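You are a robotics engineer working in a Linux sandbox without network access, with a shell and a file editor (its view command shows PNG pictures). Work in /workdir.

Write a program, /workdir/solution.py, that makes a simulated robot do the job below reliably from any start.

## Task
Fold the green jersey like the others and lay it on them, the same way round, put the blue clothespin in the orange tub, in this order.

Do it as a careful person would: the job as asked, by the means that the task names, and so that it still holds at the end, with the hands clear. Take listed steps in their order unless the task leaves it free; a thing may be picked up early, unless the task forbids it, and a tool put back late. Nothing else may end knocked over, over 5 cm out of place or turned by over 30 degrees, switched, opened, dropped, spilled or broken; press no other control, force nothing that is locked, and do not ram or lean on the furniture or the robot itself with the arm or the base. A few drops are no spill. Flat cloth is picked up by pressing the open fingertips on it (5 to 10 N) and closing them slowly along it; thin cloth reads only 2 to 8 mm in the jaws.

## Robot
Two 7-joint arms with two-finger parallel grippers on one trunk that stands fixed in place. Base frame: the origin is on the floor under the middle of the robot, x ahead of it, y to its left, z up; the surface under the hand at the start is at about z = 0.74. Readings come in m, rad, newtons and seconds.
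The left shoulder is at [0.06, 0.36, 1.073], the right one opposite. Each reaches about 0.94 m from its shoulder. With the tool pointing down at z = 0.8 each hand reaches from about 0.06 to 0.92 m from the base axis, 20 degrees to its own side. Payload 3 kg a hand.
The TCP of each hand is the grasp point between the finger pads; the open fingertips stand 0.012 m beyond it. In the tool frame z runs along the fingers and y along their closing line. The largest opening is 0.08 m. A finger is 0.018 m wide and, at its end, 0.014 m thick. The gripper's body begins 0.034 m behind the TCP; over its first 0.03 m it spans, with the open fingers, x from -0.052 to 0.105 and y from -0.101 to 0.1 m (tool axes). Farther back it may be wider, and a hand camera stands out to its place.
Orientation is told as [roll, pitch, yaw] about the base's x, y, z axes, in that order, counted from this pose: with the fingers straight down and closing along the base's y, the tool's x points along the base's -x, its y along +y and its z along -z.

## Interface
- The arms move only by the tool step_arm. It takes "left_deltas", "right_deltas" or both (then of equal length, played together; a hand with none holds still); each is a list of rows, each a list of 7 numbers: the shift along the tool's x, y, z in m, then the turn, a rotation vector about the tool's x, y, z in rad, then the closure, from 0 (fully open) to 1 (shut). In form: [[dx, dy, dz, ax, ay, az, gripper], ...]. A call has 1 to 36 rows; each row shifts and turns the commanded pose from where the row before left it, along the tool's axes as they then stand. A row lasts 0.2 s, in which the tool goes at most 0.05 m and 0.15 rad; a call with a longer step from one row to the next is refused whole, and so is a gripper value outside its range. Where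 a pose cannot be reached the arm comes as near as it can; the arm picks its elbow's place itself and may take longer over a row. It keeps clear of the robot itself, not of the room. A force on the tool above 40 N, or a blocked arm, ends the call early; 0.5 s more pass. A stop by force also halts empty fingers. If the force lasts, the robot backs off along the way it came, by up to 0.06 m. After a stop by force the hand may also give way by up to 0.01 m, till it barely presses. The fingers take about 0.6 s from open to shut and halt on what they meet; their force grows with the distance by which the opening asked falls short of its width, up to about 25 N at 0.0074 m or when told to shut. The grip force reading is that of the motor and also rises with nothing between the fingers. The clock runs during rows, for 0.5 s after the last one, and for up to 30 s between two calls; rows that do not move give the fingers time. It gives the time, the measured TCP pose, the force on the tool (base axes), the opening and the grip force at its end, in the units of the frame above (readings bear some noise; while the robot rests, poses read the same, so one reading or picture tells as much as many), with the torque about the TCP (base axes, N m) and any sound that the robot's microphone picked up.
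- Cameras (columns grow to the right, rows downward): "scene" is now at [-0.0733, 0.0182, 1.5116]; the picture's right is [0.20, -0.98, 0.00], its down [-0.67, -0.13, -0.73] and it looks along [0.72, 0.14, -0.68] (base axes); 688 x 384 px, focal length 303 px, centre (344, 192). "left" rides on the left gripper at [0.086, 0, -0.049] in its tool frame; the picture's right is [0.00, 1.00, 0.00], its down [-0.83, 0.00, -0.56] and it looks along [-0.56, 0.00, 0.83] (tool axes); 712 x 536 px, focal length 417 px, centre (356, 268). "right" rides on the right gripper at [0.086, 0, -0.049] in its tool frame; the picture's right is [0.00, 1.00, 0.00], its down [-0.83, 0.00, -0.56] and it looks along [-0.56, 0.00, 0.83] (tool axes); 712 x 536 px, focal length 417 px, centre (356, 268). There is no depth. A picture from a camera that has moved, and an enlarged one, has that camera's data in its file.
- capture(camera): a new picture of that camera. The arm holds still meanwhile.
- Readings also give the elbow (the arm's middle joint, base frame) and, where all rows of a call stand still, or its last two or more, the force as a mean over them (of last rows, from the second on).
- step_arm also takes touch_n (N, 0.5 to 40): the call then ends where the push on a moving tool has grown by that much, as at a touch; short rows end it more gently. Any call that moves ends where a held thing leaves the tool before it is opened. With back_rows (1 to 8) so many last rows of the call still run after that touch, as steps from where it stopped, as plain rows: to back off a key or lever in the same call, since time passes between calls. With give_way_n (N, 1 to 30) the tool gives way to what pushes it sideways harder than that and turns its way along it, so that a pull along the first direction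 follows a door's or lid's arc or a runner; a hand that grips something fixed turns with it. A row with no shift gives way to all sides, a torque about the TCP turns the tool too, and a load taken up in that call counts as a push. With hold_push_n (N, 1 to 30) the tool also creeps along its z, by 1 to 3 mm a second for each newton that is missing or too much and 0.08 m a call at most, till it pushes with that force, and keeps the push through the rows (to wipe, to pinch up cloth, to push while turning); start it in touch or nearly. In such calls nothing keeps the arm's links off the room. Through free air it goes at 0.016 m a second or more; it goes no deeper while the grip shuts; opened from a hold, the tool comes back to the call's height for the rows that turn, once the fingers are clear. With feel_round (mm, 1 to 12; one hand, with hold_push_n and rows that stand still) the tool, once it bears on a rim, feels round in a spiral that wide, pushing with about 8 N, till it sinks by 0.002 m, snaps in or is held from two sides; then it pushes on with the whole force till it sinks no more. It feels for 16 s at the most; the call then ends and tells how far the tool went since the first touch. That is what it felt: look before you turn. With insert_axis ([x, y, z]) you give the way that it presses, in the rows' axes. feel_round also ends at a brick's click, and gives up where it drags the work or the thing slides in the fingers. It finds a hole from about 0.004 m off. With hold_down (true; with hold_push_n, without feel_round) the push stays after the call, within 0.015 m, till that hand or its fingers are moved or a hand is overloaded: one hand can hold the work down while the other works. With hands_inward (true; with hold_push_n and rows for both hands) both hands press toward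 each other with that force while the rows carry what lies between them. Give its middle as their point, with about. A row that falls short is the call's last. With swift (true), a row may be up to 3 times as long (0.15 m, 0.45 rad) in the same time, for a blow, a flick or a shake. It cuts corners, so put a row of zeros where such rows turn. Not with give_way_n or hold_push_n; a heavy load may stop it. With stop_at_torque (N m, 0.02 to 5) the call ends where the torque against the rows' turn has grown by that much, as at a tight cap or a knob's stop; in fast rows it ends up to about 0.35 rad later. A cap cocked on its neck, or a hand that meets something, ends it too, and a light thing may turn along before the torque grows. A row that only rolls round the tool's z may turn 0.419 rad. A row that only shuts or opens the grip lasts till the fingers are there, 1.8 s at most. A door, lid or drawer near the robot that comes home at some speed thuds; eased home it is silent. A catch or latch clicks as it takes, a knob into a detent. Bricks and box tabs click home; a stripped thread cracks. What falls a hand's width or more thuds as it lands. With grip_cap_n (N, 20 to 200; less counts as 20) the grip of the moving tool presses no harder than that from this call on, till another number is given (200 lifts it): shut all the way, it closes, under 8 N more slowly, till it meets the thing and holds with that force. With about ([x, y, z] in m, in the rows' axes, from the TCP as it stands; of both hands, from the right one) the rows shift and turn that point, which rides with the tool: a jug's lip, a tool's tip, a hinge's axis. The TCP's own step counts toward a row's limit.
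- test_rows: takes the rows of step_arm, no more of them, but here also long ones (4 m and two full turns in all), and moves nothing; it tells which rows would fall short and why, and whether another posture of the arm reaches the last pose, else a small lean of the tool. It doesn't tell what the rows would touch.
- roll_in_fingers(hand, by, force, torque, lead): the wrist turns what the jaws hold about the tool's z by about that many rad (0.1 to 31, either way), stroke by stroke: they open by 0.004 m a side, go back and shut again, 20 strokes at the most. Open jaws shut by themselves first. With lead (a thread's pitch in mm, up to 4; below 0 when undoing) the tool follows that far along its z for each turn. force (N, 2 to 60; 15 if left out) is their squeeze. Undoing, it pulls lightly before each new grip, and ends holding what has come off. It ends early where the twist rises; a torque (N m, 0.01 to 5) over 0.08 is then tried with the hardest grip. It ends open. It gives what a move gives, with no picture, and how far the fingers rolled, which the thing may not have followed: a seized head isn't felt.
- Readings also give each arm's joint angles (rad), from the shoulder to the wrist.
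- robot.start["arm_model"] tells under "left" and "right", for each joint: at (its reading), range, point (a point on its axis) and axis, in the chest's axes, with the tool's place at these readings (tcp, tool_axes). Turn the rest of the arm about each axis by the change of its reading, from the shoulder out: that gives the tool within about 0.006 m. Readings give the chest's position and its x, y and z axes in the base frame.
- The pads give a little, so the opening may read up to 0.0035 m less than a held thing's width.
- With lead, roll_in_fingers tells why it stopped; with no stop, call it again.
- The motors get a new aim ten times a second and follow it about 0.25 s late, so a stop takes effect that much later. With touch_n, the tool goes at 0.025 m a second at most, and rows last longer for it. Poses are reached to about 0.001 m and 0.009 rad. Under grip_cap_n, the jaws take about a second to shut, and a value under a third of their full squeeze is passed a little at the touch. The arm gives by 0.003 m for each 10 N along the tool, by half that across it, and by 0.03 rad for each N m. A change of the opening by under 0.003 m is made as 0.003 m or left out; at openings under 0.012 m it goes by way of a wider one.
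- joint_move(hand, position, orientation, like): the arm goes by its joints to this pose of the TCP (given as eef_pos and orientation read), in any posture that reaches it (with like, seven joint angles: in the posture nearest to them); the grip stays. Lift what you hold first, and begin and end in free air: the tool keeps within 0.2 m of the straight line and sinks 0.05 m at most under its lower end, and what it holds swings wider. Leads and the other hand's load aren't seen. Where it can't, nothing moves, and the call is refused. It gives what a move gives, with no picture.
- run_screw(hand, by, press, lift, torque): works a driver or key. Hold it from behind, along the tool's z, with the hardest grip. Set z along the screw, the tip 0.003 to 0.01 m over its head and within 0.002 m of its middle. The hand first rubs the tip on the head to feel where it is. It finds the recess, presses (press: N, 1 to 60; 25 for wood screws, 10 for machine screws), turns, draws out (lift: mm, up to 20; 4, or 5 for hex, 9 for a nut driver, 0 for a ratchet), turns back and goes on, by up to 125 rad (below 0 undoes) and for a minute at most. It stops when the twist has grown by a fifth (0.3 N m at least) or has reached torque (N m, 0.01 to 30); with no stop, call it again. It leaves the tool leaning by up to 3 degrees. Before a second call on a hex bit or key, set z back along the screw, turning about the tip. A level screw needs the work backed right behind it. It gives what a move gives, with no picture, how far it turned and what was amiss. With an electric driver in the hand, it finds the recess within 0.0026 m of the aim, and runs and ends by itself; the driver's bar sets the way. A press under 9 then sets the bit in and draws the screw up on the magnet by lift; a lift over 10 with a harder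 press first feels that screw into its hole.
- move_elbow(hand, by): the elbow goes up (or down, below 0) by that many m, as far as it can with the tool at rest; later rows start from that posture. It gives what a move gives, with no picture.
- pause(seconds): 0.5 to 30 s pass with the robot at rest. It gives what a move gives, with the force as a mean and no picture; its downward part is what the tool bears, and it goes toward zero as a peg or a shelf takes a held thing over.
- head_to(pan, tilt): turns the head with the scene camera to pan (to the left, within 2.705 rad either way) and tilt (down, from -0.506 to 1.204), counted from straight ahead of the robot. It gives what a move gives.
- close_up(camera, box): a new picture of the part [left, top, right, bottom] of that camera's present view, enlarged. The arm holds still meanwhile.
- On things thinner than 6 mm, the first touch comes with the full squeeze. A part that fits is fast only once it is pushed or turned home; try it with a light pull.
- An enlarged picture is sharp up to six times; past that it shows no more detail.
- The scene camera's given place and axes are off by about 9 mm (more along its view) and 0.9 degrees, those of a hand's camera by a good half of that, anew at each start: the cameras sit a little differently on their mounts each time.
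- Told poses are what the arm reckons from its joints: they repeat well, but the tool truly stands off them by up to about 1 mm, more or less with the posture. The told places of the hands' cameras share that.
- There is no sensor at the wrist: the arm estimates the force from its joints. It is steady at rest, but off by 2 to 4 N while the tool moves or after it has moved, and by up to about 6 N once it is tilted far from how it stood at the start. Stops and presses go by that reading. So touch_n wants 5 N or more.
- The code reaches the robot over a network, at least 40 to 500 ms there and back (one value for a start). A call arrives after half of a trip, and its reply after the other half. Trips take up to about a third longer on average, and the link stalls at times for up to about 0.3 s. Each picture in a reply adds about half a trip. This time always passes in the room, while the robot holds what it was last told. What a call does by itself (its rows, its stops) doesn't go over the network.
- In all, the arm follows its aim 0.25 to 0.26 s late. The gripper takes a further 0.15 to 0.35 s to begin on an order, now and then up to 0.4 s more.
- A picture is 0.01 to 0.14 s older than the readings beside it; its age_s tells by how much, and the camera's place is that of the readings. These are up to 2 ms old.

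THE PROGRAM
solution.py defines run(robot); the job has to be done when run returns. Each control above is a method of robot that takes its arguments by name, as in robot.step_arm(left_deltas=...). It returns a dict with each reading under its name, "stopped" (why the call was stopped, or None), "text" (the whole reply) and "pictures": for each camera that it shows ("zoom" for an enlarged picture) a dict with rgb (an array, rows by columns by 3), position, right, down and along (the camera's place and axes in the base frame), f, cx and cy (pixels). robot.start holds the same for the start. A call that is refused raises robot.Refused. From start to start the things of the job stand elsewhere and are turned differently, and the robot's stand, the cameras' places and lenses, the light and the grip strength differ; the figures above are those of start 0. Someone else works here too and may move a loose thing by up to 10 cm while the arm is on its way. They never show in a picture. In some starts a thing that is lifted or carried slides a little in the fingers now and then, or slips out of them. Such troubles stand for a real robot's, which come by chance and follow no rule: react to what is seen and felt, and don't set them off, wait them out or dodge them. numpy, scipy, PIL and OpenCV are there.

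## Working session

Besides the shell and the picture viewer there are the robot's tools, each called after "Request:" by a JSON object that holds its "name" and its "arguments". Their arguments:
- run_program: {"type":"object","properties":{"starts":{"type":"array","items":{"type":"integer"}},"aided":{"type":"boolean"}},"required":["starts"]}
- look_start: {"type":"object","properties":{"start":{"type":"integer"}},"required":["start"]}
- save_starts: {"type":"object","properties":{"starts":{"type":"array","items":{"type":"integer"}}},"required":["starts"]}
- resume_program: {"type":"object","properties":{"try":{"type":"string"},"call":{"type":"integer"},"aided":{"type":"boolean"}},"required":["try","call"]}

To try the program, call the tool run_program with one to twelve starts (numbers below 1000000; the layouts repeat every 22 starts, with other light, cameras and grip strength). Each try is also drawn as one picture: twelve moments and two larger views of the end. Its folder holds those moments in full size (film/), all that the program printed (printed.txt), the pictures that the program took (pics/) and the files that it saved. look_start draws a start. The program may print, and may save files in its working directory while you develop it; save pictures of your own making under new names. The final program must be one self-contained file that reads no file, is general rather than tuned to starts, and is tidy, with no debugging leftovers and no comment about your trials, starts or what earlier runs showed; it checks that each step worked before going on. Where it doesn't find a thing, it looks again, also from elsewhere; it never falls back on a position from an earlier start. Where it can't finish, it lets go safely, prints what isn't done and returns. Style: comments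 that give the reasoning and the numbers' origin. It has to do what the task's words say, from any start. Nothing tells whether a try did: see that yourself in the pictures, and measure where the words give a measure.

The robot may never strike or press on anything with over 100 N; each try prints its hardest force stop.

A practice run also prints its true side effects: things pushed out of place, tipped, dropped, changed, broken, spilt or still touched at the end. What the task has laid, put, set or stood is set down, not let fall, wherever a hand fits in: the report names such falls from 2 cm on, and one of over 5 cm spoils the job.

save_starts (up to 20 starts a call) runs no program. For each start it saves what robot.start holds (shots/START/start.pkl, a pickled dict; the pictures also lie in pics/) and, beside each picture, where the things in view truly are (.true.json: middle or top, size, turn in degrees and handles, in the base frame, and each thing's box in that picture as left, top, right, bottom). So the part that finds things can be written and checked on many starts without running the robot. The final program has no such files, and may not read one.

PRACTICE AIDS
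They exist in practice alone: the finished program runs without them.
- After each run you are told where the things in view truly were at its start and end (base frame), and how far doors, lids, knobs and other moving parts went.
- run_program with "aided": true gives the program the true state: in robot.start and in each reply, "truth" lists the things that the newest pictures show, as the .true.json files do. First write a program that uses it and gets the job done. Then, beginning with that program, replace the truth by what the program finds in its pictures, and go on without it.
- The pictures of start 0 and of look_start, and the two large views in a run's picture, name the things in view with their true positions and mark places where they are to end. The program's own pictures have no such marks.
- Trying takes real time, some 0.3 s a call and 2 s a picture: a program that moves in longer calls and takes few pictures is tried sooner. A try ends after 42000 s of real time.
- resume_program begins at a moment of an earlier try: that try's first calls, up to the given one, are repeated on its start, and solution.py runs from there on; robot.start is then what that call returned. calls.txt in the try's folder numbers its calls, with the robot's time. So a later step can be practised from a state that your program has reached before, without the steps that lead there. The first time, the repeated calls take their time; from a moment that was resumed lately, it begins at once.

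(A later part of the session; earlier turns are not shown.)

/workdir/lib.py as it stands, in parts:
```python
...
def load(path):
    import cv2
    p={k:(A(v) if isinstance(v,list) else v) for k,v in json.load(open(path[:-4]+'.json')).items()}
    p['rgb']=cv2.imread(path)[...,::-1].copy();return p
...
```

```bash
        laid = squared(self.cloth([picture], PILE_TOP + 0.012)[0], self.pile.yaw)
        return laid

    def fold_and_lay(self):
        self.width = self.pile.size[0] - 0.006
        self.spread()
        self.fold_far_side()
        self.fold_near_side()
        self.slide_onto_pile(self.fold_in_half())
        self.check_on_pile()
        self.heap = None


def squared(outline, yaw):
    """The rectangle that an outline's four sides keep to, with v near this heading."""
    rough = rectangle(outline)
    frame = Frame(rough.origin, wrap(rough.yaw, yaw, 90))
    slopes = [edge_line(frame.local(outline), side, -0.09, 0.08)[0] for side in (-1, 1)]
    frame = Frame(rough.origin, frame.yaw - np.degrees(np.mean(slopes)))
    uv = frame.local(outline)
    left, right = np.median([crossings(uv, 1, v) for v in np.linspace(-0.09, 0.08, 18)], axis=0)
    ends = np.array([crossings(uv, 0, u) for u in np.linspace(-0.08, 0.08, 17)])
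    low, high = np.median(ends[:, 0]), np.percentile(ends[:, 1], 80)
    return Frame(frame.world(((left + right) / 2, (low + high) / 2)), frame.yaw,
                 np.array([right - left, high - low]))


def run(robot):
    job = Job(robot)
    steps = [('find the things', job.survey), ('make room', job.clear_table),
             ('fold the jersey and lay it on the pile', job.fold_and_lay),
             ('put the tub back', job.return_tub), ('put the clothespin in the tub', job.pin_into_tub)]
    for number, (name, step) in enumerate(steps):
        try:
            step()
        except (Setback, robot.Refused) as trouble:
            print(f'Not done: {"; ".join(name for name, _ in steps[number:])} ({trouble}).')
            job.let_go()
            break
    job.arms.rest()
E
cat > c_dev.py <<'E'


# ============================================================================ development only
import os, time, traceback, re
LOG = open('log.txt', 'w')
def log(*a):
    print(*[np.round(x, 3).tolist() if isinstance(x, (np.ndarray, float, np.floating)) else x for x in a], file=LOG, flush=True)
Frame.__repr__ = lambda s: f'F({s.origin[0]:.3f},{s.origin[1]:.3f} {s.yaw:.1f}' + ('' if s.size is None else f' {s.size[0]:.3f}x{s.size[1]:.3f}') + ')'
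class Spy:
    def __init__(s, r): s.r, s.start, s.Refused, s.n, s.truth = r, r.start, r.Refused, 0, {}; s.note(r.start)
    def note(s, r):
        for t in r.get('truth') or []: s.truth[t['name']] = t
    def __getattr__(s, name):
        def call(**k):
            t = time.time(); s.n += 1; r = getattr(s.r, name)(**k); s.note(r)
            who = [f.name for f in traceback.extract_stack() if f.name not in ('call', 'move', 'run', '<module>', 'wrapped', 'picture', '<lambda>', '<listcomp>')][-2:]
            msg = f'#{s.n} {"/".join(who)} {name if name != "step_arm" else ""} {k.get("camera", "")} real {time.time() - t:.0f} t {r.get("t")}'
            if name == 'step_arm':
                for h in HANDS:
                    if h + '_deltas' in k: msg += f' | {h[0]} n{len(k[h + "_deltas"])} {r[h + "_eef_pos"]} F{r[h + "_force"]} gap {r[h + "_finger_gap"]}'
                extra = [l[:230] for l in r['text'].split('\n') if l and not l.startswith(('t:', 'left_', 'right_', 'chest', 'head', 'left joints', 'right joints'))]
                if r['stopped'] or extra: msg += f' !! {r["stopped"]} {extra}'
            log(msg); return r
        return call
def spied(owner, name, show=lambda r: r):
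    f = getattr(owner, name) if owner else globals()[name]
    def wrapped(*a, **k):
        r = f(*a, **k); log('  ', name, show(r)); return r
    setattr(owner, name, wrapped) if owner else globals().__setitem__(name, wrapped)
for n in ('find_pile', 'find_thing', 'match', 'squared'): spied(None, n)
spied(None, 'table_edge', lambda r: round(r, 3))
spied(Job, 'parking'); spied(Job, 'hem_under_hands', lambda r: round(r, 3))
spied(Job, 'strip', lambda r: (r[0], [np.round(crossings(r[1], 1, v), 3).tolist() for v in (0.03, 0.24, 0.42)], round(r[1][:, 1].max(), 3)))
_low = Job.lowest_corner
def _lowest(self):
    r = _low(self); J = self.robot.truth.get('green soccer jersey')
    log('   lowest', r, 'true', min(J['own_corners'], key=lambda c: c[2]) if J else None); return r
Job.lowest_corner = _lowest
_cloth = Job.cloth; COUNT = [0]
def _save(self, pictures, z=TABLE + 0.005):
    img = redraw(pictures[0], np.ascontiguousarray(pictures[0]['rgb']), z)
    if len(pictures) == 2:
        c = int((MAP_CORNER[1] - (pictures[0]['position'][1] + pictures[1]['position'][1]) / 2) / CELL)
        img[:, c:] = redraw(pictures[1], np.ascontiguousarray(pictures[1]['rgb']), z)[:, c:]
    who = [f.name for f in traceback.extract_stack() if f.name not in ('_save', 'from_above', 'wrapped')][-1]
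    COUNT[0] += 1
    try: r = _cloth(self, pictures, z); y = (r[0][:, 1].min() + r[0][:, 1].max()) / 2
    except Setback: r = None; y = 0
    c = int(np.clip((MAP_CORNER[1] - y) / CELL - 150, 0, 700))
    cv2.imwrite(f'top{COUNT[0]:02d}_{who}.png', img[60:320, c:c + 300, ::-1])
    J = self.robot.truth.get('green soccer jersey')
    if J: log('   J', {k: J[k] for k in ('own_corners', 'neck', 'top_z', 'lies_open')})
    if r is None: raise Setback('the jersey is not where it should be')
    return r
Job.cloth = _save
_init = Setback.__init__
def _said(self, *a): log('SETBACK', *a); Exception.__init__(self, *a)
Setback.__init__ = _said
START = int(re.findall(r'\d+', os.getcwd())[-1])
_run = run
def run(robot):
    spy = Spy(robot)
    try: _run(spy)
    except Exception: log(traceback.format_exc()); raise
    log('end', {k: (t.get('centre'), t.get('yaw')) for k, t in spy.truth.items() if 'centre' in t})
E
cat > /workdir/make.sh <<'E'
#!/bin/sh
# make.sh [extra files]: solution.py = core (+ development parts)
cd /workdir/src && cat a_base.py b_job.py "$@" > /workdir/solution.py && python3 -m py_compile /workdir/solution.py && wc -l /workdir/solution.py
E
chmod +x /workdir/make.sh
cat > d_air.py <<'E'
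# dry round: everything but the cloth; the two-hand postures are played in the air
def _air(self):
    self.width = self.pile.size[0] - 0.006
    log('PLAN hem', self.hem, 'front', self.front, 'ends', np.array(self.ends), 'pile', self.pile, 'scene error', self.scene_error)
    pinch = Arms.pinch
    def stop(a, spots, *r): log('   tip', {h: (s[0].round(3), s[1].round()) for h, s in spots.items()}); raise Setback('dry')
    Arms.pinch = stop
    try: self.take_tip()
    except Setback: pass
    self.arms.rest()
Job.fold_and_lay = _air
E
/workdir/make.sh c_dev.py d_air.py
```

```text
1208 /workdir/solution.py
```

```bash
cd /workdir && wc -l src/* solution.py && ls runs | tail -3 && python3 - <<'E'
import pickle
s=pickle.load(open('/workdir/shots/0/start.pkl','rb'))
print(s['head pan, tilt'], {k:(type(v).__name__) for k,v in s['pictures']['scene'].items()})
E
```

```text
   460 src/a_base.py
   672 src/b_job.py
    65 src/c_dev.py
    11 src/d_air.py
  1208 solution.py
  2416 total
007_start7
007_start73
007_start95
[0.197, 0.745] {'position': 'ndarray', 'right': 'ndarray', 'down': 'ndarray', 'along': 'ndarray', 'f': 'float', 'cx': 'float', 'cy': 'float', 'age_s': 'float', 'rgb': 'ndarray'}
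```

Request:
{"name": "run_program", "arguments": {"starts": [0,1,13,14,20,8,10,11,5,2], "aided": true}}

```text
start 0: the program ran to its end; ended at 67 s after 37 calls; force stops 0; side effects: pin tub was pushed out of place; picture: runs/008_start0/film.png
truly, at the start (base frame, m): green soccer jersey middle [0.737, 0.064, 0.766], its own corners (two of the hem, then the upper outer ends) [[0.693, 0.024, 0.746], [0.702, 0.076, 0.742], [0.757, 0.036, 0.741], [0.686, 0.201, 0.747]], the middle of its top edge [0.761, 0.114, 0.742], 20% lying open; blue clothespin middle [0.827, 0.355, 0.748], turned -49.0 degrees; pin tub top [0.6, 0.336, 0.744], turned -81.0 degrees; orange tub middle [0.6, 0.336, 0.76], turned -81.0 degrees; yellow clothespin middle [0.623, 0.339, 0.752], turned -85.0 degrees; folded red soccer jersey middle [0.786, -0.261, 0.771], turned -69.0 degrees; folded blue soccer jersey middle [0.799, -0.26, 0.75], turned -72.0 degrees
truly, at the end (base frame, m): green soccer jersey middle [0.737, 0.064, 0.766], its own corners (two of the hem, then the upper outer ends) [[0.693, 0.024, 0.746], [0.702, 0.076, 0.742], [0.757, 0.036, 0.741], [0.686, 0.201, 0.747]], the middle of its top edge [0.761, 0.114, 0.742], 20% lying open; blue clothespin middle [0.827, 0.355, 0.748], turned -49.0 degrees; pin tub top [0.748, 0.561, 0.744], turned -81.0 degrees
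Not done: make room; fold the jersey and lay it on the pile; put the tub back; put the clothespin in the tub (there is no room to put the blue clothespin aside).

start 1: the program ran to its end; ended at 34 s after 21 calls; force stops 0; side effects: none; picture: runs/008_start1/film.png
truly, at the start (base frame, m): green soccer jersey middle [0.737, 0.064, 0.766], its own corners (two of the hem, then the upper outer ends) [[0.693, 0.024, 0.746], [0.702, 0.076, 0.742], [0.757, 0.036, 0.741], [0.686, 0.201, 0.747]], the middle of its top edge [0.761, 0.114, 0.742], 20% lying open; blue clothespin middle [0.79, 0.365, 0.748], turned -59.0 degrees; pin tub top [0.652, 0.37, 0.744], turned -77.0 degrees; orange tub middle [0.652, 0.37, 0.76], turned -77.0 degrees; yellow clothespin middle [0.674, 0.375, 0.752], turned -81.0 degrees; folded red soccer jersey middle [0.697, -0.253, 0.771], turned -92.0 degrees
truly, at the end (base frame, m): green soccer jersey middle [0.737, 0.064, 0.766], its own corners (two of the hem, then the upper outer ends) [[0.693, 0.024, 0.746], [0.702, 0.076, 0.742], [0.757, 0.036, 0.741], [0.686, 0.201, 0.747]], the middle of its top edge [0.761, 0.114, 0.742], 20% lying open; blue clothespin middle [0.79, 0.365, 0.748], turned -59.0 degrees; pin tub top [0.652, 0.37, 0.744], turned -77.0 degrees; orange tub middle [0.652, 0.37, 0.76], turned -77.0 degrees; yellow clothespin middle [0.674, 0.375, 0.752], turned -81.0 degrees
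Not done: make room; fold the jersey and lay it on the pile; put the tub back; put the clothespin in the tub (there is no room to put the orange tub aside).

start 13: the program ran to its end; ended at 42 s after 24 calls; force stops 0; side effects: none; picture: runs/008_start13/film.png
truly, at the start (base frame, m): green soccer jersey middle [0.737, -0.436, 0.766], its own corners (two of the hem, then the upper outer ends) [[0.693, -0.476, 0.746], [0.702, -0.424, 0.742], [0.757, -0.464, 0.741], [0.686, -0.299, 0.747]], the middle of its top edge [0.761, -0.386, 0.742], 20% lying open; blue clothespin middle [0.722, -0.023, 0.748], turned -95.0 degrees; pin tub top [0.66, -0.169, 0.744], turned -82.0 degrees; orange tub middle [0.66, -0.169, 0.76], turned -82.0 degrees; yellow clothespin middle [0.683, -0.165, 0.752], turned -86.0 degrees
truly, at the end (base frame, m): green soccer jersey middle [0.737, -0.436, 0.766], its own corners (two of the hem, then the upper outer ends) [[0.693, -0.476, 0.746], [0.702, -0.424, 0.742], [0.757, -0.464, 0.741], [0.686, -0.299, 0.747]], the middle of its top edge [0.761, -0.386, 0.742], 20% lying open; blue clothespin middle [0.722, -0.023, 0.748], turned -95.0 degrees; pin tub top [0.66, -0.169, 0.744], turned -82.0 degrees
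Not done: find the things; make room; fold the jersey and lay it on the pile; put the tub back; put the clothespin in the tub (the pile was not found).

start 14: the program ran to its end; ended at 35 s after 24 calls; force stops 0; side effects: none; picture: runs/008_start14/film.png
truly, at the start (base frame, m): green soccer jersey middle [0.787, -0.186, 0.766], its own corners (two of the hem, then the upper outer ends) [[0.743, -0.226, 0.746], [0.752, -0.174, 0.742], [0.807, -0.214, 0.741], [0.736, -0.049, 0.747]], the middle of its top edge [0.811, -0.136, 0.742], 20% lying open; blue clothespin middle [0.828, 0.182, 0.748], turned -117.0 degrees; pin tub top [0.688, 0.09, 0.744], turned -125.0 degrees; orange tub middle [0.688, 0.09, 0.76], turned -125.0 degrees; yellow clothespin middle [0.706, 0.077, 0.752], turned -129.0 degrees
truly, at the end (base frame, m): green soccer jersey middle [0.787, -0.186, 0.766], its own corners (two of the hem, then the upper outer ends) [[0.743, -0.226, 0.746], [0.752, -0.174, 0.742], [0.807, -0.214, 0.741], [0.736, -0.049, 0.747]], the middle of its top edge [0.811, -0.136, 0.742], 20% lying open; blue clothespin middle [0.828, 0.182, 0.748], turned -117.0 degrees; pin tub top [0.688, 0.09, 0.744], turned -125.0 degrees
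Not done: make room; fold the jersey and lay it on the pile; put the tub back; put the clothespin in the tub (there is no room to put the orange tub aside).

start 20: the program ran to its end; ended at 38 s after 24 calls; force stops 0; side effects: none; picture: runs/008_start20/film.png
truly, at the start (base frame, m): green soccer jersey middle [0.787, -0.286, 0.766], its own corners (two of the hem, then the upper outer ends) [[0.743, -0.326, 0.746], [0.752, -0.274, 0.742], [0.807, -0.314, 0.741], [0.736, -0.149, 0.747]], the middle of its top edge [0.811, -0.236, 0.742], 20% lying open; blue clothespin middle [0.799, 0.132, 0.748], turned -46.0 degrees; pin tub top [0.674, 0.028, 0.744], turned -70.0 degrees; orange tub middle [0.674, 0.028, 0.76], turned -70.0 degrees; yellow clothespin middle [0.696, 0.035, 0.752], turned -74.0 degrees
truly, at the end (base frame, m): green soccer jersey middle [0.787, -0.286, 0.766], its own corners (two of the hem, then the upper outer ends) [[0.743, -0.326, 0.746], [0.752, -0.274, 0.742], [0.807, -0.314, 0.741], [0.736, -0.149, 0.747]], the middle of its top edge [0.811, -0.236, 0.742], 20% lying open; blue clothespin middle [0.799, 0.132, 0.748], turned -46.0 degrees; pin tub top [0.674, 0.028, 0.744], turned -70.0 degrees
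Not done: make room; fold the jersey and lay it on the pile; put the tub back; put the clothespin in the tub (there is no room to put the orange tub aside).

start 8: the program ran to its end; ended at 44 s after 24 calls; force stops 0; side effects: none; picture: runs/008_start8/film.png
truly, at the start (base frame, m): green soccer jersey middle [0.737, -0.236, 0.766], its own corners (two of the hem, then the upper outer ends) [[0.693, -0.276, 0.746], [0.702, -0.224, 0.742], [0.757, -0.264, 0.741], [0.686, -0.099, 0.747]], the middle of its top edge [0.761, -0.186, 0.742], 20% lying open; blue clothespin middle [0.744, 0.025, 0.748], turned -84.0 degrees; pin tub top [0.683, 0.16, 0.744], turned -59.0 degrees; orange tub middle [0.683, 0.16, 0.76], turned -59.0 degrees; yellow clothespin middle [0.702, 0.171, 0.752], turned -63.0 degrees
truly, at the end (base frame, m): green soccer jersey middle [0.737, -0.236, 0.766], its own corners (two of the hem, then the upper outer ends) [[0.693, -0.276, 0.746], [0.702, -0.224, 0.742], [0.757, -0.264, 0.741], [0.686, -0.099, 0.747]], the middle of its top edge [0.761, -0.186, 0.742], 20% lying open; blue clothespin middle [0.744, 0.025, 0.748], turned -84.0 degrees; pin tub top [0.683, 0.16, 0.744], turned -59.0 degrees
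Not done: find the things; make room; fold the jersey and lay it on the pile; put the tub back; put the clothespin in the tub (the pile was not found).

start 10: the program ran to its end; ended at 34 s after 24 calls; force stops 0; side effects: none; picture: runs/008_start10/film.png
truly, at the start (base frame, m): green soccer jersey middle [0.737, -0.236, 0.766], its own corners (two of the hem, then the upper outer ends) [[0.693, -0.276, 0.746], [0.702, -0.224, 0.742], [0.757, -0.264, 0.741], [0.686, -0.099, 0.747]], the middle of its top edge [0.761, -0.186, 0.742], 20% lying open; blue clothespin middle [0.802, 0.174, 0.748], turned -86.0 degrees; pin tub top [0.663, 0.102, 0.744], turned -93.0 degrees; orange tub middle [0.663, 0.102, 0.76], turned -93.0 degrees; yellow clothespin middle [0.686, 0.101, 0.752], turned -97.0 degrees
truly, at the end (base frame, m): green soccer jersey middle [0.737, -0.236, 0.766], its own corners (two of the hem, then the upper outer ends) [[0.693, -0.276, 0.746], [0.702, -0.224, 0.742], [0.757, -0.264, 0.741], [0.686, -0.099, 0.747]], the middle of its top edge [0.761, -0.186, 0.742], 20% lying open; blue clothespin middle [0.802, 0.174, 0.748], turned -86.0 degrees; pin tub top [0.663, 0.102, 0.744], turned -93.0 degrees
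Not done: find the things; make room; fold the jersey and lay it on the pile; put the tub back; put the clothespin in the tub (the pile was not found).

start 11: the program ran to its end; ended at 34 s after 24 calls; force stops 0; side effects: none; picture: runs/008_start11/film.png
truly, at the start (base frame, m): green soccer jersey middle [0.737, -0.036, 0.766], its own corners (two of the hem, then the upper outer ends) [[0.693, -0.076, 0.746], [0.702, -0.024, 0.742], [0.757, -0.064, 0.741], [0.686, 0.101, 0.747]], the middle of its top edge [0.761, 0.014, 0.742], 20% lying open; blue clothespin middle [0.819, 0.251, 0.748], turned -72.0 degrees; pin tub top [0.677, 0.35, 0.744], turned -62.0 degrees; orange tub middle [0.677, 0.35, 0.76], turned -62.0 degrees; yellow clothespin middle [0.697, 0.361, 0.752], turned -66.0 degrees
truly, at the end (base frame, m): green soccer jersey middle [0.737, -0.036, 0.766], its own corners (two of the hem, then the upper outer ends) [[0.693, -0.076, 0.746], [0.702, -0.024, 0.742], [0.757, -0.064, 0.741], [0.686, 0.101, 0.747]], the middle of its top edge [0.761, 0.014, 0.742], 20% lying open; blue clothespin middle [0.819, 0.251, 0.748], turned -72.0 degrees; pin tub top [0.677, 0.35, 0.744], turned -62.0 degrees; orange tub middle [0.677, 0.35, 0.76], turned -62.0 degrees; yellow clothespin middle [0.697, 0.361, 0.752], turned -66.0 degrees
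Not done: find the things; make room; fold the jersey and lay it on the pile; put the tub back; put the clothespin in the tub (the pile was not found).

start 5: the program ran to its end; ended at 36 s after 24 calls; force stops 0; side effects: none; picture: runs/008_start5/film.png
truly, at the start (base frame, m): green soccer jersey middle [0.737, -0.136, 0.766], its own corners (two of the hem, then the upper outer ends) [[0.693, -0.176, 0.746], [0.702, -0.124, 0.742], [0.757, -0.164, 0.741], [0.686, 0.001, 0.747]], the middle of its top edge [0.761, -0.086, 0.742], 20% lying open; blue clothespin middle [0.736, 0.189, 0.748], turned -74.0 degrees; pin tub top [0.627, 0.229, 0.744], turned -83.0 degrees; orange tub middle [0.627, 0.229, 0.76], turned -83.0 degrees; yellow clothespin middle [0.65, 0.231, 0.752], turned -87.0 degrees; folded red soccer jersey middle [0.715, -0.478, 0.771], turned -60.0 degrees; folded blue soccer jersey middle [0.727, -0.479, 0.75], turned -63.0 degrees
truly, at the end (base frame, m): green soccer jersey middle [0.737, -0.136, 0.766], its own corners (two of the hem, then the upper outer ends) [[0.693, -0.176, 0.746], [0.702, -0.124, 0.742], [0.757, -0.164, 0.741], [0.686, 0.001, 0.747]], the middle of its top edge [0.761, -0.086, 0.742], 20% lying open; blue clothespin middle [0.736, 0.189, 0.748], turned -74.0 degrees; pin tub top [0.627, 0.229, 0.744], turned -83.0 degrees; folded red soccer jersey middle [0.715, -0.478, 0.771], turned -60.0 degrees
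Not done: find the things; make room; fold the jersey and lay it on the pile; put the tub back; put the clothespin in the tub (the pile was not found).

start 2: the program ran to its end; ended at 34 s after 24 calls; force stops 0; side effects: none; picture: runs/008_start2/film.png
truly, at the start (base frame, m): green soccer jersey middle [0.737, -0.136, 0.766], its own corners (two of the hem, then the upper outer ends) [[0.693, -0.176, 0.746], [0.702, -0.124, 0.742], [0.757, -0.164, 0.741], [0.686, 0.001, 0.747]], the middle of its top edge [0.761, -0.086, 0.742], 20% lying open; blue clothespin middle [0.818, 0.231, 0.748], turned -79.0 degrees; pin tub top [0.678, 0.254, 0.744], turned -80.0 degrees; orange tub middle [0.678, 0.254, 0.76], turned -80.0 degrees; yellow clothespin middle [0.7, 0.258, 0.752], turned -84.0 degrees; folded red soccer jersey middle [0.774, -0.419, 0.771], turned -111.0 degrees
truly, at the end (base frame, m): green soccer jersey middle [0.737, -0.136, 0.766], its own corners (two of the hem, then the upper outer ends) [[0.693, -0.176, 0.746], [0.702, -0.124, 0.742], [0.757, -0.164, 0.741], [0.686, 0.001, 0.747]], the middle of its top edge [0.761, -0.086, 0.742], 20% lying open; blue clothespin middle [0.818, 0.231, 0.748], turned -79.0 degrees; pin tub top [0.678, 0.254, 0.744], turned -80.0 degrees
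Not done: find the things; make room; fold the jersey and lay it on the pile; put the tub back; put the clothespin in the tub (the pile was not found).
```

```bash
cd /workdir; ls; wc -l src/*; cat make.sh; cat src/a_base.py
```

```text
__pycache__
exp6.py
lib.py
make.sh
pics
runs
shots
solution.py
src
start0
tools
view
  460 src/a_base.py
  672 src/b_job.py
   65 src/c_dev.py
   11 src/d_air.py
 1208 total
#!/bin/sh
# make.sh [extra files]: solution.py = core (+ development parts)
cd /workdir/src && cat a_base.py b_job.py "$@" > /workdir/solution.py && python3 -m py_compile /workdir/solution.py && wc -l /workdir/solution.py
"""Fold the green jersey, lay it on the pile, then put the blue clothespin in the orange tub.

The jersey is hung up by a tip, spread by two corners and laid flat across the table, collar to
the left. Both sides are folded onto its back and the collar is folded down to the hem. Only the
right hand reaches the pile, and a bundle that hangs from one hand falls into pleats, so the
bundle is slid up onto the pile. Every step is planned from a new picture and checked by the
next one. Lengths are in m and angles in degrees, in the base frame.
"""
from collections import namedtuple
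from itertools import zip_longest

import cv2
import numpy as np
from scipy.optimize import least_squares
from scipy.spatial import cKDTree
from scipy.spatial.transform import Rotation

HANDS = ('left', 'right')
SIDE = {'left': 1, 'right': -1}

# From the robot's description.
TABLE = 0.74
SHOULDER = {hand: np.array([0.06, 0.36 * SIDE[hand], 1.073]) for hand in HANDS}
DOWN = np.diag([-1.0, 1.0, -1.0])       # the tool's axes at orientation zero
OPEN = 0.08
ROW_SHIFT, ROW_TURN, MOST_ROWS = 0.048, 0.145, 36

# Measured on the things themselves.
PILE_TOP = TABLE + 0.041
HEAP_TOP = TABLE + 0.08
TUB_SIZE, TUB_TOP, TUB_WALL = (0.125, 0.100), TABLE + 0.04, 0.007
PIN_SIZE, PIN_TOP = (0.076, 0.018), TABLE + 0.016
# One half of the flat jersey's outline, as (across, from the hem up).
HEM_CORNER, ARMPIT = (0.172, 0.0), (0.178, 0.27)
CUFF_LOW, CUFF_TOP = (0.222, 0.262), (0.277, 0.343)
SEAM, COLLAR, NECK = (0.16, 0.433), (0.06, 0.478), (0.0, 0.46)
SHOULDER_HOLD = (0.172, 0.424)          # where the line of the side seam meets the shoulder


class Setback(Exception):
    """A step did not give what it should."""


# ---------------------------------------------------------------------------- plane geometry

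def heading(degrees):
    return np.array([np.cos(np.radians(degrees)), np.sin(np.radians(degrees))])


def angle(vector):
    return np.degrees(np.arctan2(vector[1], vector[0]))


def wrap(degrees, middle=0.0, period=360.0):
    return (degrees - middle + period / 2) % period - period / 2 + middle


def distance(a, b):
    return np.linalg.norm(np.subtract(a, b), axis=-1)


def polyline(corners, spacing=0.004):
    corners = np.asarray(corners, float)
    return np.concatenate([np.linspace(a, b, int(distance(a, b) / spacing) + 2)
                           for a, b in zip(corners, corners[1:])])


def mirrored(point):
    return -point[0], point[1]


class Frame:
    """Axes on the table: v runs along the heading yaw, u to the right of it."""

    def __init__(self, origin, yaw, size=None):
        self.origin, self.yaw, self.size = np.array(origin, float), float(yaw), size
        self.axes = np.array([heading(yaw - 90), heading(yaw)])

    def world(self, uv):
        return self.origin + np.asarray(uv, float) @ self.axes

    def local(self, xy):
        return (np.asarray(xy, float) - self.origin) @ self.axes.T

    def corners(self):
        return self.world(np.array([[-1, -1], [1, -1], [1, 1], [-1, 1]]) * self.size / 2)

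    def clearance(self, xy):
        """How far points lie outside the rectangle of this size about the origin."""
        return np.linalg.norm(np.maximum(abs(self.local(xy)) - self.size / 2, 0), axis=-1)


def rectangle(points):
    """The smallest rectangle round the points, with v along its longer sides."""
    middle, (a, b), yaw = cv2.minAreaRect(np.float32(points) * 1000)
    return Frame(np.array(middle) / 1000, yaw if a > b else yaw + 90, np.sort([a, b]) / 1000)


# ---------------------------------------------------------------------------- the arms

def posture(yaw, tilt=0.0, toward=None):
    """The tool turned by yaw about the vertical, then leaning by tilt toward a heading.

    The jaws close square to the heading yaw. The camera rides behind the fingers and looks
    forward along that heading.
    """
    return np.r_[yaw, tilt * heading(yaw if toward is None else toward)]


def lean(pose):
    return Rotation.from_rotvec(np.radians([pose[2], -pose[1], 0.0]))


def tool_axes(pose):
    return (lean(pose) * Rotation.from_euler('z', pose[0], degrees=True)).as_matrix() @ DOWN


def bearing(hand, at):
    return angle(np.subtract(at[:2], SHOULDER[hand][:2]))


def within_turn(hand, at, yaw):
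    """The last joint turns the hand from 119 degrees right of the arm's bearing to 209 degrees
    left of it; this is the nearest yaw that keeps a little clear of both ends."""
    return np.clip(yaw, bearing(hand, at) - 114, bearing(hand, at) + 204)


def in_reach(hand, at, pose):
    """By the arm model the wrist sits 0.207 m up the tool and 0.088 m off its axis, and the
    elbow is nearly straight when the wrist is 0.70 m from the shoulder."""
    z = tool_axes(pose)[:, 2]
    back = SHOULDER[hand] - (np.asarray(at) - 0.207 * z)
    return np.hypot(back @ z, np.linalg.norm(back - (back @ z) * z) - 0.088) < 0.70


def reaching(hand, at, yaw, tilt=0.0):
    """The posture with the least lean away from the shoulder that reaches this point."""
    poses = [posture(yaw, t, bearing(hand, at)) for t in np.arange(tilt, 70, 2.0)]
    return next((pose for pose in poses if in_reach(hand, at, pose)), poses[-1])


def gripping(hand, at, yaw, slack=0.0, upright=15):
    """A posture to grip at this point with the jaws level and closing square to yaw, give or
    take slack; None where the arm is too short.

    Level jaws may lean only along their heading. Past upright degrees the camera would come down
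    on the work, so the hand is then turned round.
    """
    outward = bearing(hand, at)
    yaw = wrap(yaw, outward, 180)
    for give in np.linspace(0, slack, 4):
        toward = yaw + np.clip(outward - yaw, -give, give)
        for tilt in range(0, 37 if give == slack else upright + 1, 3):
            pose = posture(toward, tilt)
            if all(in_reach(hand, np.add(at, [0, 0, up]), pose) for up in (0, 0.05)):
                if tilt <= upright:
                    return pose
                if toward - outward < 25:
                    return posture(toward + 180, tilt, toward)
    return None


def tip_depth(pose):
    """How far the lowest edge of the fingertips (0.018 m wide) lies under the TCP."""
    tilt = np.radians(np.hypot(*pose[1:]))
    return 0.012 * np.cos(tilt) + 0.009 * np.sin(tilt)


def body_depth(pose):
    """How far the lowest corner of the gripper's body lies under the TCP."""
    corners = np.array([[-0.052, -0.1, -0.034], [-0.052, 0.1, -0.034], [0.03, -0.1, -0.034],
                        [0.03, 0.1, -0.034], [0.105, -0.03, -0.034], [0.105, 0.03, -0.034]])
    return -(corners @ tool_axes(pose)[2]).min()


# A waypoint: place, posture, opening (None keeps each as it is) and the least number of rows.
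To = namedtuple('To', 'at pose gap rows', defaults=(None, None, None, 1))


class Arms:
    def __init__(self, robot):
        self.robot = robot
        self.readings = robot.start
        self.asked = {hand: self.gap(hand) for hand in HANDS}
        self.aim = {}       # rows count from the commanded place, which a pressing hand is not at

    def at(self, hand):
        return np.array(self.readings[hand + '_eef_pos'])

    def gap(self, hand):
        return self.readings[hand + '_finger_gap']

    def holds(self, hand):
        """Empty jaws shut to zero; a single layer of cloth keeps them 0.0015 m apart."""
        return self.asked[hand] == 0 and self.gap(hand) > 0.0008

    def pose(self, hand):
        """The present posture, with yaw counted within the range of the last joint."""
        turn = Rotation.from_euler('xyz', self.readings[hand + '_orientation'])
        z = turn.apply([0, 0, -1])
        pose = posture(0, np.degrees(np.arccos(np.clip(-z[2], -1, 1))), angle(z))
        yaw = angle((lean(pose).inv() * turn).apply([1, 0, 0]))
        pose[0] = wrap(yaw, bearing(hand, self.at(hand)) + 45)
        return pose

    def rows(self, ways):
        """Rows that lead the hands, in step, through their waypoints."""
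        now = {hand: np.r_[self.aim.get(hand, self.at(hand)), self.pose(hand), self.asked[hand]]
               for hand in ways}
        rows = {hand: [] for hand in ways}
        for legs in zip_longest(*ways.values(), fillvalue=To()):
            goals, count = {}, max(leg.rows for leg in legs)
            for hand, leg in zip(ways, legs):
                goal = goals[hand] = now[hand].copy()
                for part, value in ((slice(0, 3), leg.at), (slice(3, 6), leg.pose), (6, leg.gap)):
                    if value is not None:
                        goal[part] = value
                way = Rotation.from_matrix([tool_axes(p) for p in
                                            np.linspace(now[hand][3:6], goal[3:6], 9)])
                turn = 8 * (way[:-1].inv() * way[1:]).magnitude().max()
                shift = distance(goal[:3], now[hand][:3])
                count = max(count, int(np.ceil(max(shift / ROW_SHIFT, turn / ROW_TURN))))
            for hand in ways:
                steps = np.linspace(now[hand], goals[hand], count + 1)
                for a, b in zip(steps, steps[1:]):
                    axes = tool_axes(a[3:6])
                    turn = Rotation.from_matrix(axes.T @ tool_axes(b[3:6])).as_rotvec()
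                    closure = np.clip(1 - b[6] / OPEN, 0, 1)
                    rows[hand].append(np.r_[axes.T @ (b[:3] - a[:3]), turn, closure].tolist())
            now = goals
        return rows, now

    def move(self, ways, **options):
        """Moves the hands, and checks that they arrived and still hold what they held."""
        rows, goals = self.rows(ways)
        carrying = [hand for hand in ways if self.holds(hand)
                    and all(row[6] == 1 for row in rows[hand])]
        for first in range(0, len(next(iter(rows.values()))), MOST_ROWS):
            part = {hand + '_deltas': rows[hand][first:first + MOST_ROWS] for hand in ways}
            self.readings = self.robot.step_arm(**part, **options)
            if self.readings['stopped']:
                break
        stopped = self.readings['stopped']
        for hand, goal in goals.items():
            self.aim.pop(hand, None)
            if not stopped:
                self.asked[hand] = goal[6]
                if 0.002 < self.at(hand)[2] - goal[2] and distance(self.at(hand), goal[:3]) < 0.01:
                    self.aim[hand] = goal[:3]
            elif hand not in carrying:
                self.asked[hand] = self.gap(hand)
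        for hand in carrying:
            if not self.holds(hand):
                raise Setback(f'the {hand} hand lost what it held')
        if stopped and 'touch_n' not in options:
            raise Setback(f'the move was stopped: {stopped}')
        for hand, goal in goals.items():
            if not stopped and distance(self.at(hand), goal[:3]) > 0.03:
                raise Setback(f'the {hand} hand fell short of its aim')
        return stopped

    def pinch(self, spots, opening=0.04, least=0.0026):
        """Pinches up cloth at spots {hand: (xy, posture)}.

        Fingertips aimed 0.0015 m into the table press with 8 to 10 N through the arm's give.
        Front and back of the jersey together read 0.003 m or more; a hand that reads less has
        only the upper layer and tries again, wider and harder.
        """
        for again in range(3):
            ways = {}
            for hand, (xy, pose) in spots.items():
                z = TABLE - 0.0015 - 0.001 * again + tip_depth(pose)
                ways[hand] = [To([*xy, z + 0.06], pose, opening + 0.008 * again),
                              To([*xy, z + 0.012], rows=2), To([*xy, z], rows=2), To(gap=0, rows=3)]
            self.move(ways)
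            spots = {hand: spot for hand, spot in spots.items() if self.gap(hand) < least}
            if not spots:
                return
            self.release(spots)
        raise Setback('the cloth could not be pinched up')

    def release(self, hands, opening=0.03):
        self.move({hand: [To(gap=opening), To(self.at(hand) + [0, 0, 0.06], rows=2)]
                   for hand in hands})

    def picture(self, camera, box=None):
        if box is None:
            return dict(self.robot.capture(camera=camera)['pictures'][camera])
        return dict(self.robot.close_up(camera=camera, box=box)['pictures']['zoom'])

    def look(self, hand, xy, yaw, height=0.31):
        """A picture of a place on the table. The camera sees from straight under itself forward,
        so the hand stops a little short of the place."""
        at = [*(xy - 0.25 * height * heading(yaw)), TABLE + height]
        self.move({hand: [To(at, reaching(hand, at, yaw), OPEN)]})
        return self.picture(hand)

    def rest(self, hands=HANDS):
        """High and to the side, where the scene camera sees the table under the hands."""
        self.move({hand: [To([*self.at(hand)[:2], max(self.at(hand)[2], 0.92)]),
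                          To([0.55, 0.40 * SIDE[hand], 1.17], posture(0), OPEN)] for hand in hands})


# ---------------------------------------------------------------------------- seeing

# Hue from, hue to, and least saturation (of 255). The bare table stays under 65.
COLOURS = {'green': (115, 180, 75), 'red': (335, 370, 80), 'orange': (8, 30, 125),
           'yellow': (32, 62, 125), 'blue': (200, 240, 95)}
# Pictures are redrawn as maps of the table: rows run toward the robot, columns to its right.
CELL, MAP_CORNER, MAP_SHAPE = 0.002, np.array([1.10, 0.80]), (370, 1000)


def coloured(picture, colour):
    low, high, saturation = COLOURS[colour]
    hsv = cv2.cvtColor(cv2.GaussianBlur(np.ascontiguousarray(picture['rgb']), (3, 3), 0),
                       cv2.COLOR_RGB2HSV_FULL)
    return (((hsv[..., 0] * (360 / 256) - low) % 360 < high - low)
            & (hsv[..., 1] > saturation) & (hsv[..., 2] > 20))


def intrinsics(picture):
    """The matrix from directions in the base frame to homogeneous pixels."""
    f = picture['f']
    return (np.array([[f, 0, picture['cx']], [0, f, picture['cy']], [0, 0, 1]])
            @ np.array([picture['right'], picture['down'], picture['along']]))


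def pixel(picture, point):
    u, v, w = intrinsics(picture) @ (np.asarray(point) - picture['position'])
    return np.array([u / w, v / w])


def sight(picture, pixels, axis, level):
    """Where the pixels' lines of sight meet the plane on which one coordinate has this level."""
    rays = np.c_[pixels, np.ones(len(pixels))] @ np.linalg.inv(intrinsics(picture)).T
    eye = np.asarray(picture['position'])
    return eye + rays * (level - eye[axis]) / rays[:, axis:axis + 1]


def redraw(picture, image, z):
    """An image from this camera as a map of the level plane at height z."""
    corner = np.r_[MAP_CORNER, z] - picture['position']
    matrix = intrinsics(picture) @ np.c_[[0, -CELL, 0], [-CELL, 0, 0], corner]
    drawn = cv2.warpPerspective(image, matrix, MAP_SHAPE[::-1],
                                flags=cv2.INTER_LINEAR | cv2.WARP_INVERSE_MAP)
    rows, columns = np.ogrid[:MAP_SHAPE[0], :MAP_SHAPE[1]]
    drawn[matrix[2, 0] * columns + matrix[2, 1] * rows + matrix[2, 2] < 0.01] = 0
    return drawn


def footprint(picture, colour, *heights):
    """A map of where a thing of this colour stands. Seen aslant, a thick thing hides the table
    behind it; what it covers at all of its heights is its true footprint."""
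    mask = np.uint8(coloured(picture, colour)) * 255
    return np.all([redraw(picture, mask, z) > 127 for z in heights], axis=0)


def places(mask):
    return MAP_CORNER - CELL * np.argwhere(mask)


def outlines(mask):
    """The outer outlines of a map's patches, the largest first."""
    mask = cv2.morphologyEx(np.uint8(mask), cv2.MORPH_CLOSE, np.ones((3, 3)))
    mask = cv2.morphologyEx(mask, cv2.MORPH_OPEN, np.ones((3, 3)))
    found = cv2.findContours(mask, cv2.RETR_EXTERNAL, cv2.CHAIN_APPROX_NONE)[0]
    return [MAP_CORNER - CELL * contour[:, 0, ::-1]
            for contour in sorted(found, key=cv2.contourArea, reverse=True)]


def area(outline):
    return cv2.contourArea(np.float32(outline))


def enclosed(outline):
    """The map of all that lies within an outline."""
    cells = np.int32(np.round((MAP_CORNER - outline) / CELL))[:, ::-1]
    return cv2.fillPoly(np.zeros(MAP_SHAPE, np.uint8), [np.ascontiguousarray(cells)], 1) > 0


def lettering(mask, outline):
    """The places of the white print: the holes in a jersey's patch of colour."""
    holes = np.uint8(enclosed(cv2.convexHull(np.float32(outline))[:, 0]) & enclosed(outline) & ~mask)
    return places(cv2.morphologyEx(holes, cv2.MORPH_OPEN, np.ones((3, 3))))


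def find_pile(picture):
    """The top jersey of the pile, with v toward its collar; the print lies in the other half."""
    mask = footprint(picture, 'red', PILE_TOP - 0.003, PILE_TOP - 0.012)
    for outline in outlines(mask)[:1]:
        pile, white = rectangle(outline), lettering(mask, outline)
        if pile.size[0] > 0.18 and pile.size[1] < 0.29 and len(white) > 100:
            away = pile.origin - white.mean(axis=0)
            yaw = wrap(pile.yaw, angle(away), 90)
            square = abs(wrap(yaw - pile.yaw, 0, 180)) < 45
            return Frame(pile.origin, yaw, pile.size if square else pile.size[::-1])
    return None


def find_thing(picture, colour, size, top, near, within, avoid=None):
    """The patch of this colour and about this size (length, width) that is nearest to a place."""
    found = [rectangle(outline) for outline in
             outlines(footprint(picture, colour, top, (TABLE + top) / 2))[:12]]
    found = [thing for thing in found
             if abs(thing.size[1] - size[0]) < 0.028 and abs(thing.size[0] - size[1]) < 0.022
             and distance(thing.origin, near) < within
             and (avoid is None or avoid.clearance(thing.origin) > 0.05)]
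    return min(found, key=lambda thing: distance(thing.origin, near), default=None)


def table_edge(picture, start, axis, way, breadth):
    """The first sharp change of colour on the way from start along x or y. The median over a
    band of this breadth ignores the things on the table."""
    image = redraw(picture, np.ascontiguousarray(picture['rgb']), TABLE)
    cell = np.int32((MAP_CORNER - start) / CELL)
    half = int(breadth / CELL / 2)
    band = np.moveaxis(image, axis, 0)[:, max(cell[1 - axis] - half, 0):cell[1 - axis] + half]
    band = np.log(band[cell[axis]::-way] + 10.0)
    steps = np.median(np.linalg.norm(band[6:] - band[:-6], axis=2), axis=1)
    sharp = np.flatnonzero(steps > max(0.12, 3 * np.median(steps)))
    if not len(sharp):
        return start[axis] + way * CELL * len(band)
    peak = steps[sharp[0]:sharp[0] + 8] ** 2
    return start[axis] + way * CELL * (3 + sharp[0] + peak @ np.arange(len(peak)) / peak.sum())


def match(shape, outline, guesses, front):
    """Lays a shape on an outline. Gives its frame and the share of it that lies within 0.01 m of
    the outline; what would hang over the table's front edge does not count."""
    tree = cKDTree(outline)

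    def misses(x):
        points = Frame(x[:2], x[2] * 300).world(shape)      # a degree is worth 0.003 m
        return np.where(points[:, 0] > front + 0.008, tree.query(points)[0], 0.006)

    fits = []
    for guess in guesses:
        x = np.r_[guess.origin, guess.yaw / 300]
        for scale in (0.02, 0.005):
            x = least_squares(misses, x, loss='cauchy', f_scale=scale, diff_step=1e-3,
                              max_nfev=25).x
        frame = Frame(x[:2], x[2] * 300)
        seen = frame.world(shape)[:, 0] > front + 0.008
        fits.append((frame, np.sum(misses(x)[seen] < 0.01) / max(seen.sum(), 0.6 * len(shape))))
    return max(fits, key=lambda fit: fit[1])


def crossings(uv, axis, level):
    """The least and greatest other coordinate where an outline crosses a line."""
    off = abs(uv[:, axis] - level)
    along = uv[off < off.min() + 0.003, 1 - axis]
    return along.min(), along.max()


def edge_line(uv, side, low, high):
    """Slope and offset of u over v along one long side of an outline."""
    v = np.linspace(low, high, 25)
    u = np.array([crossings(uv, 1, level)[side > 0] for level in v])
    slope = np.median((u[12:] - u[:13]) / (v[12:] - v[:13]))
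    return slope, np.median(u - slope * v)
```

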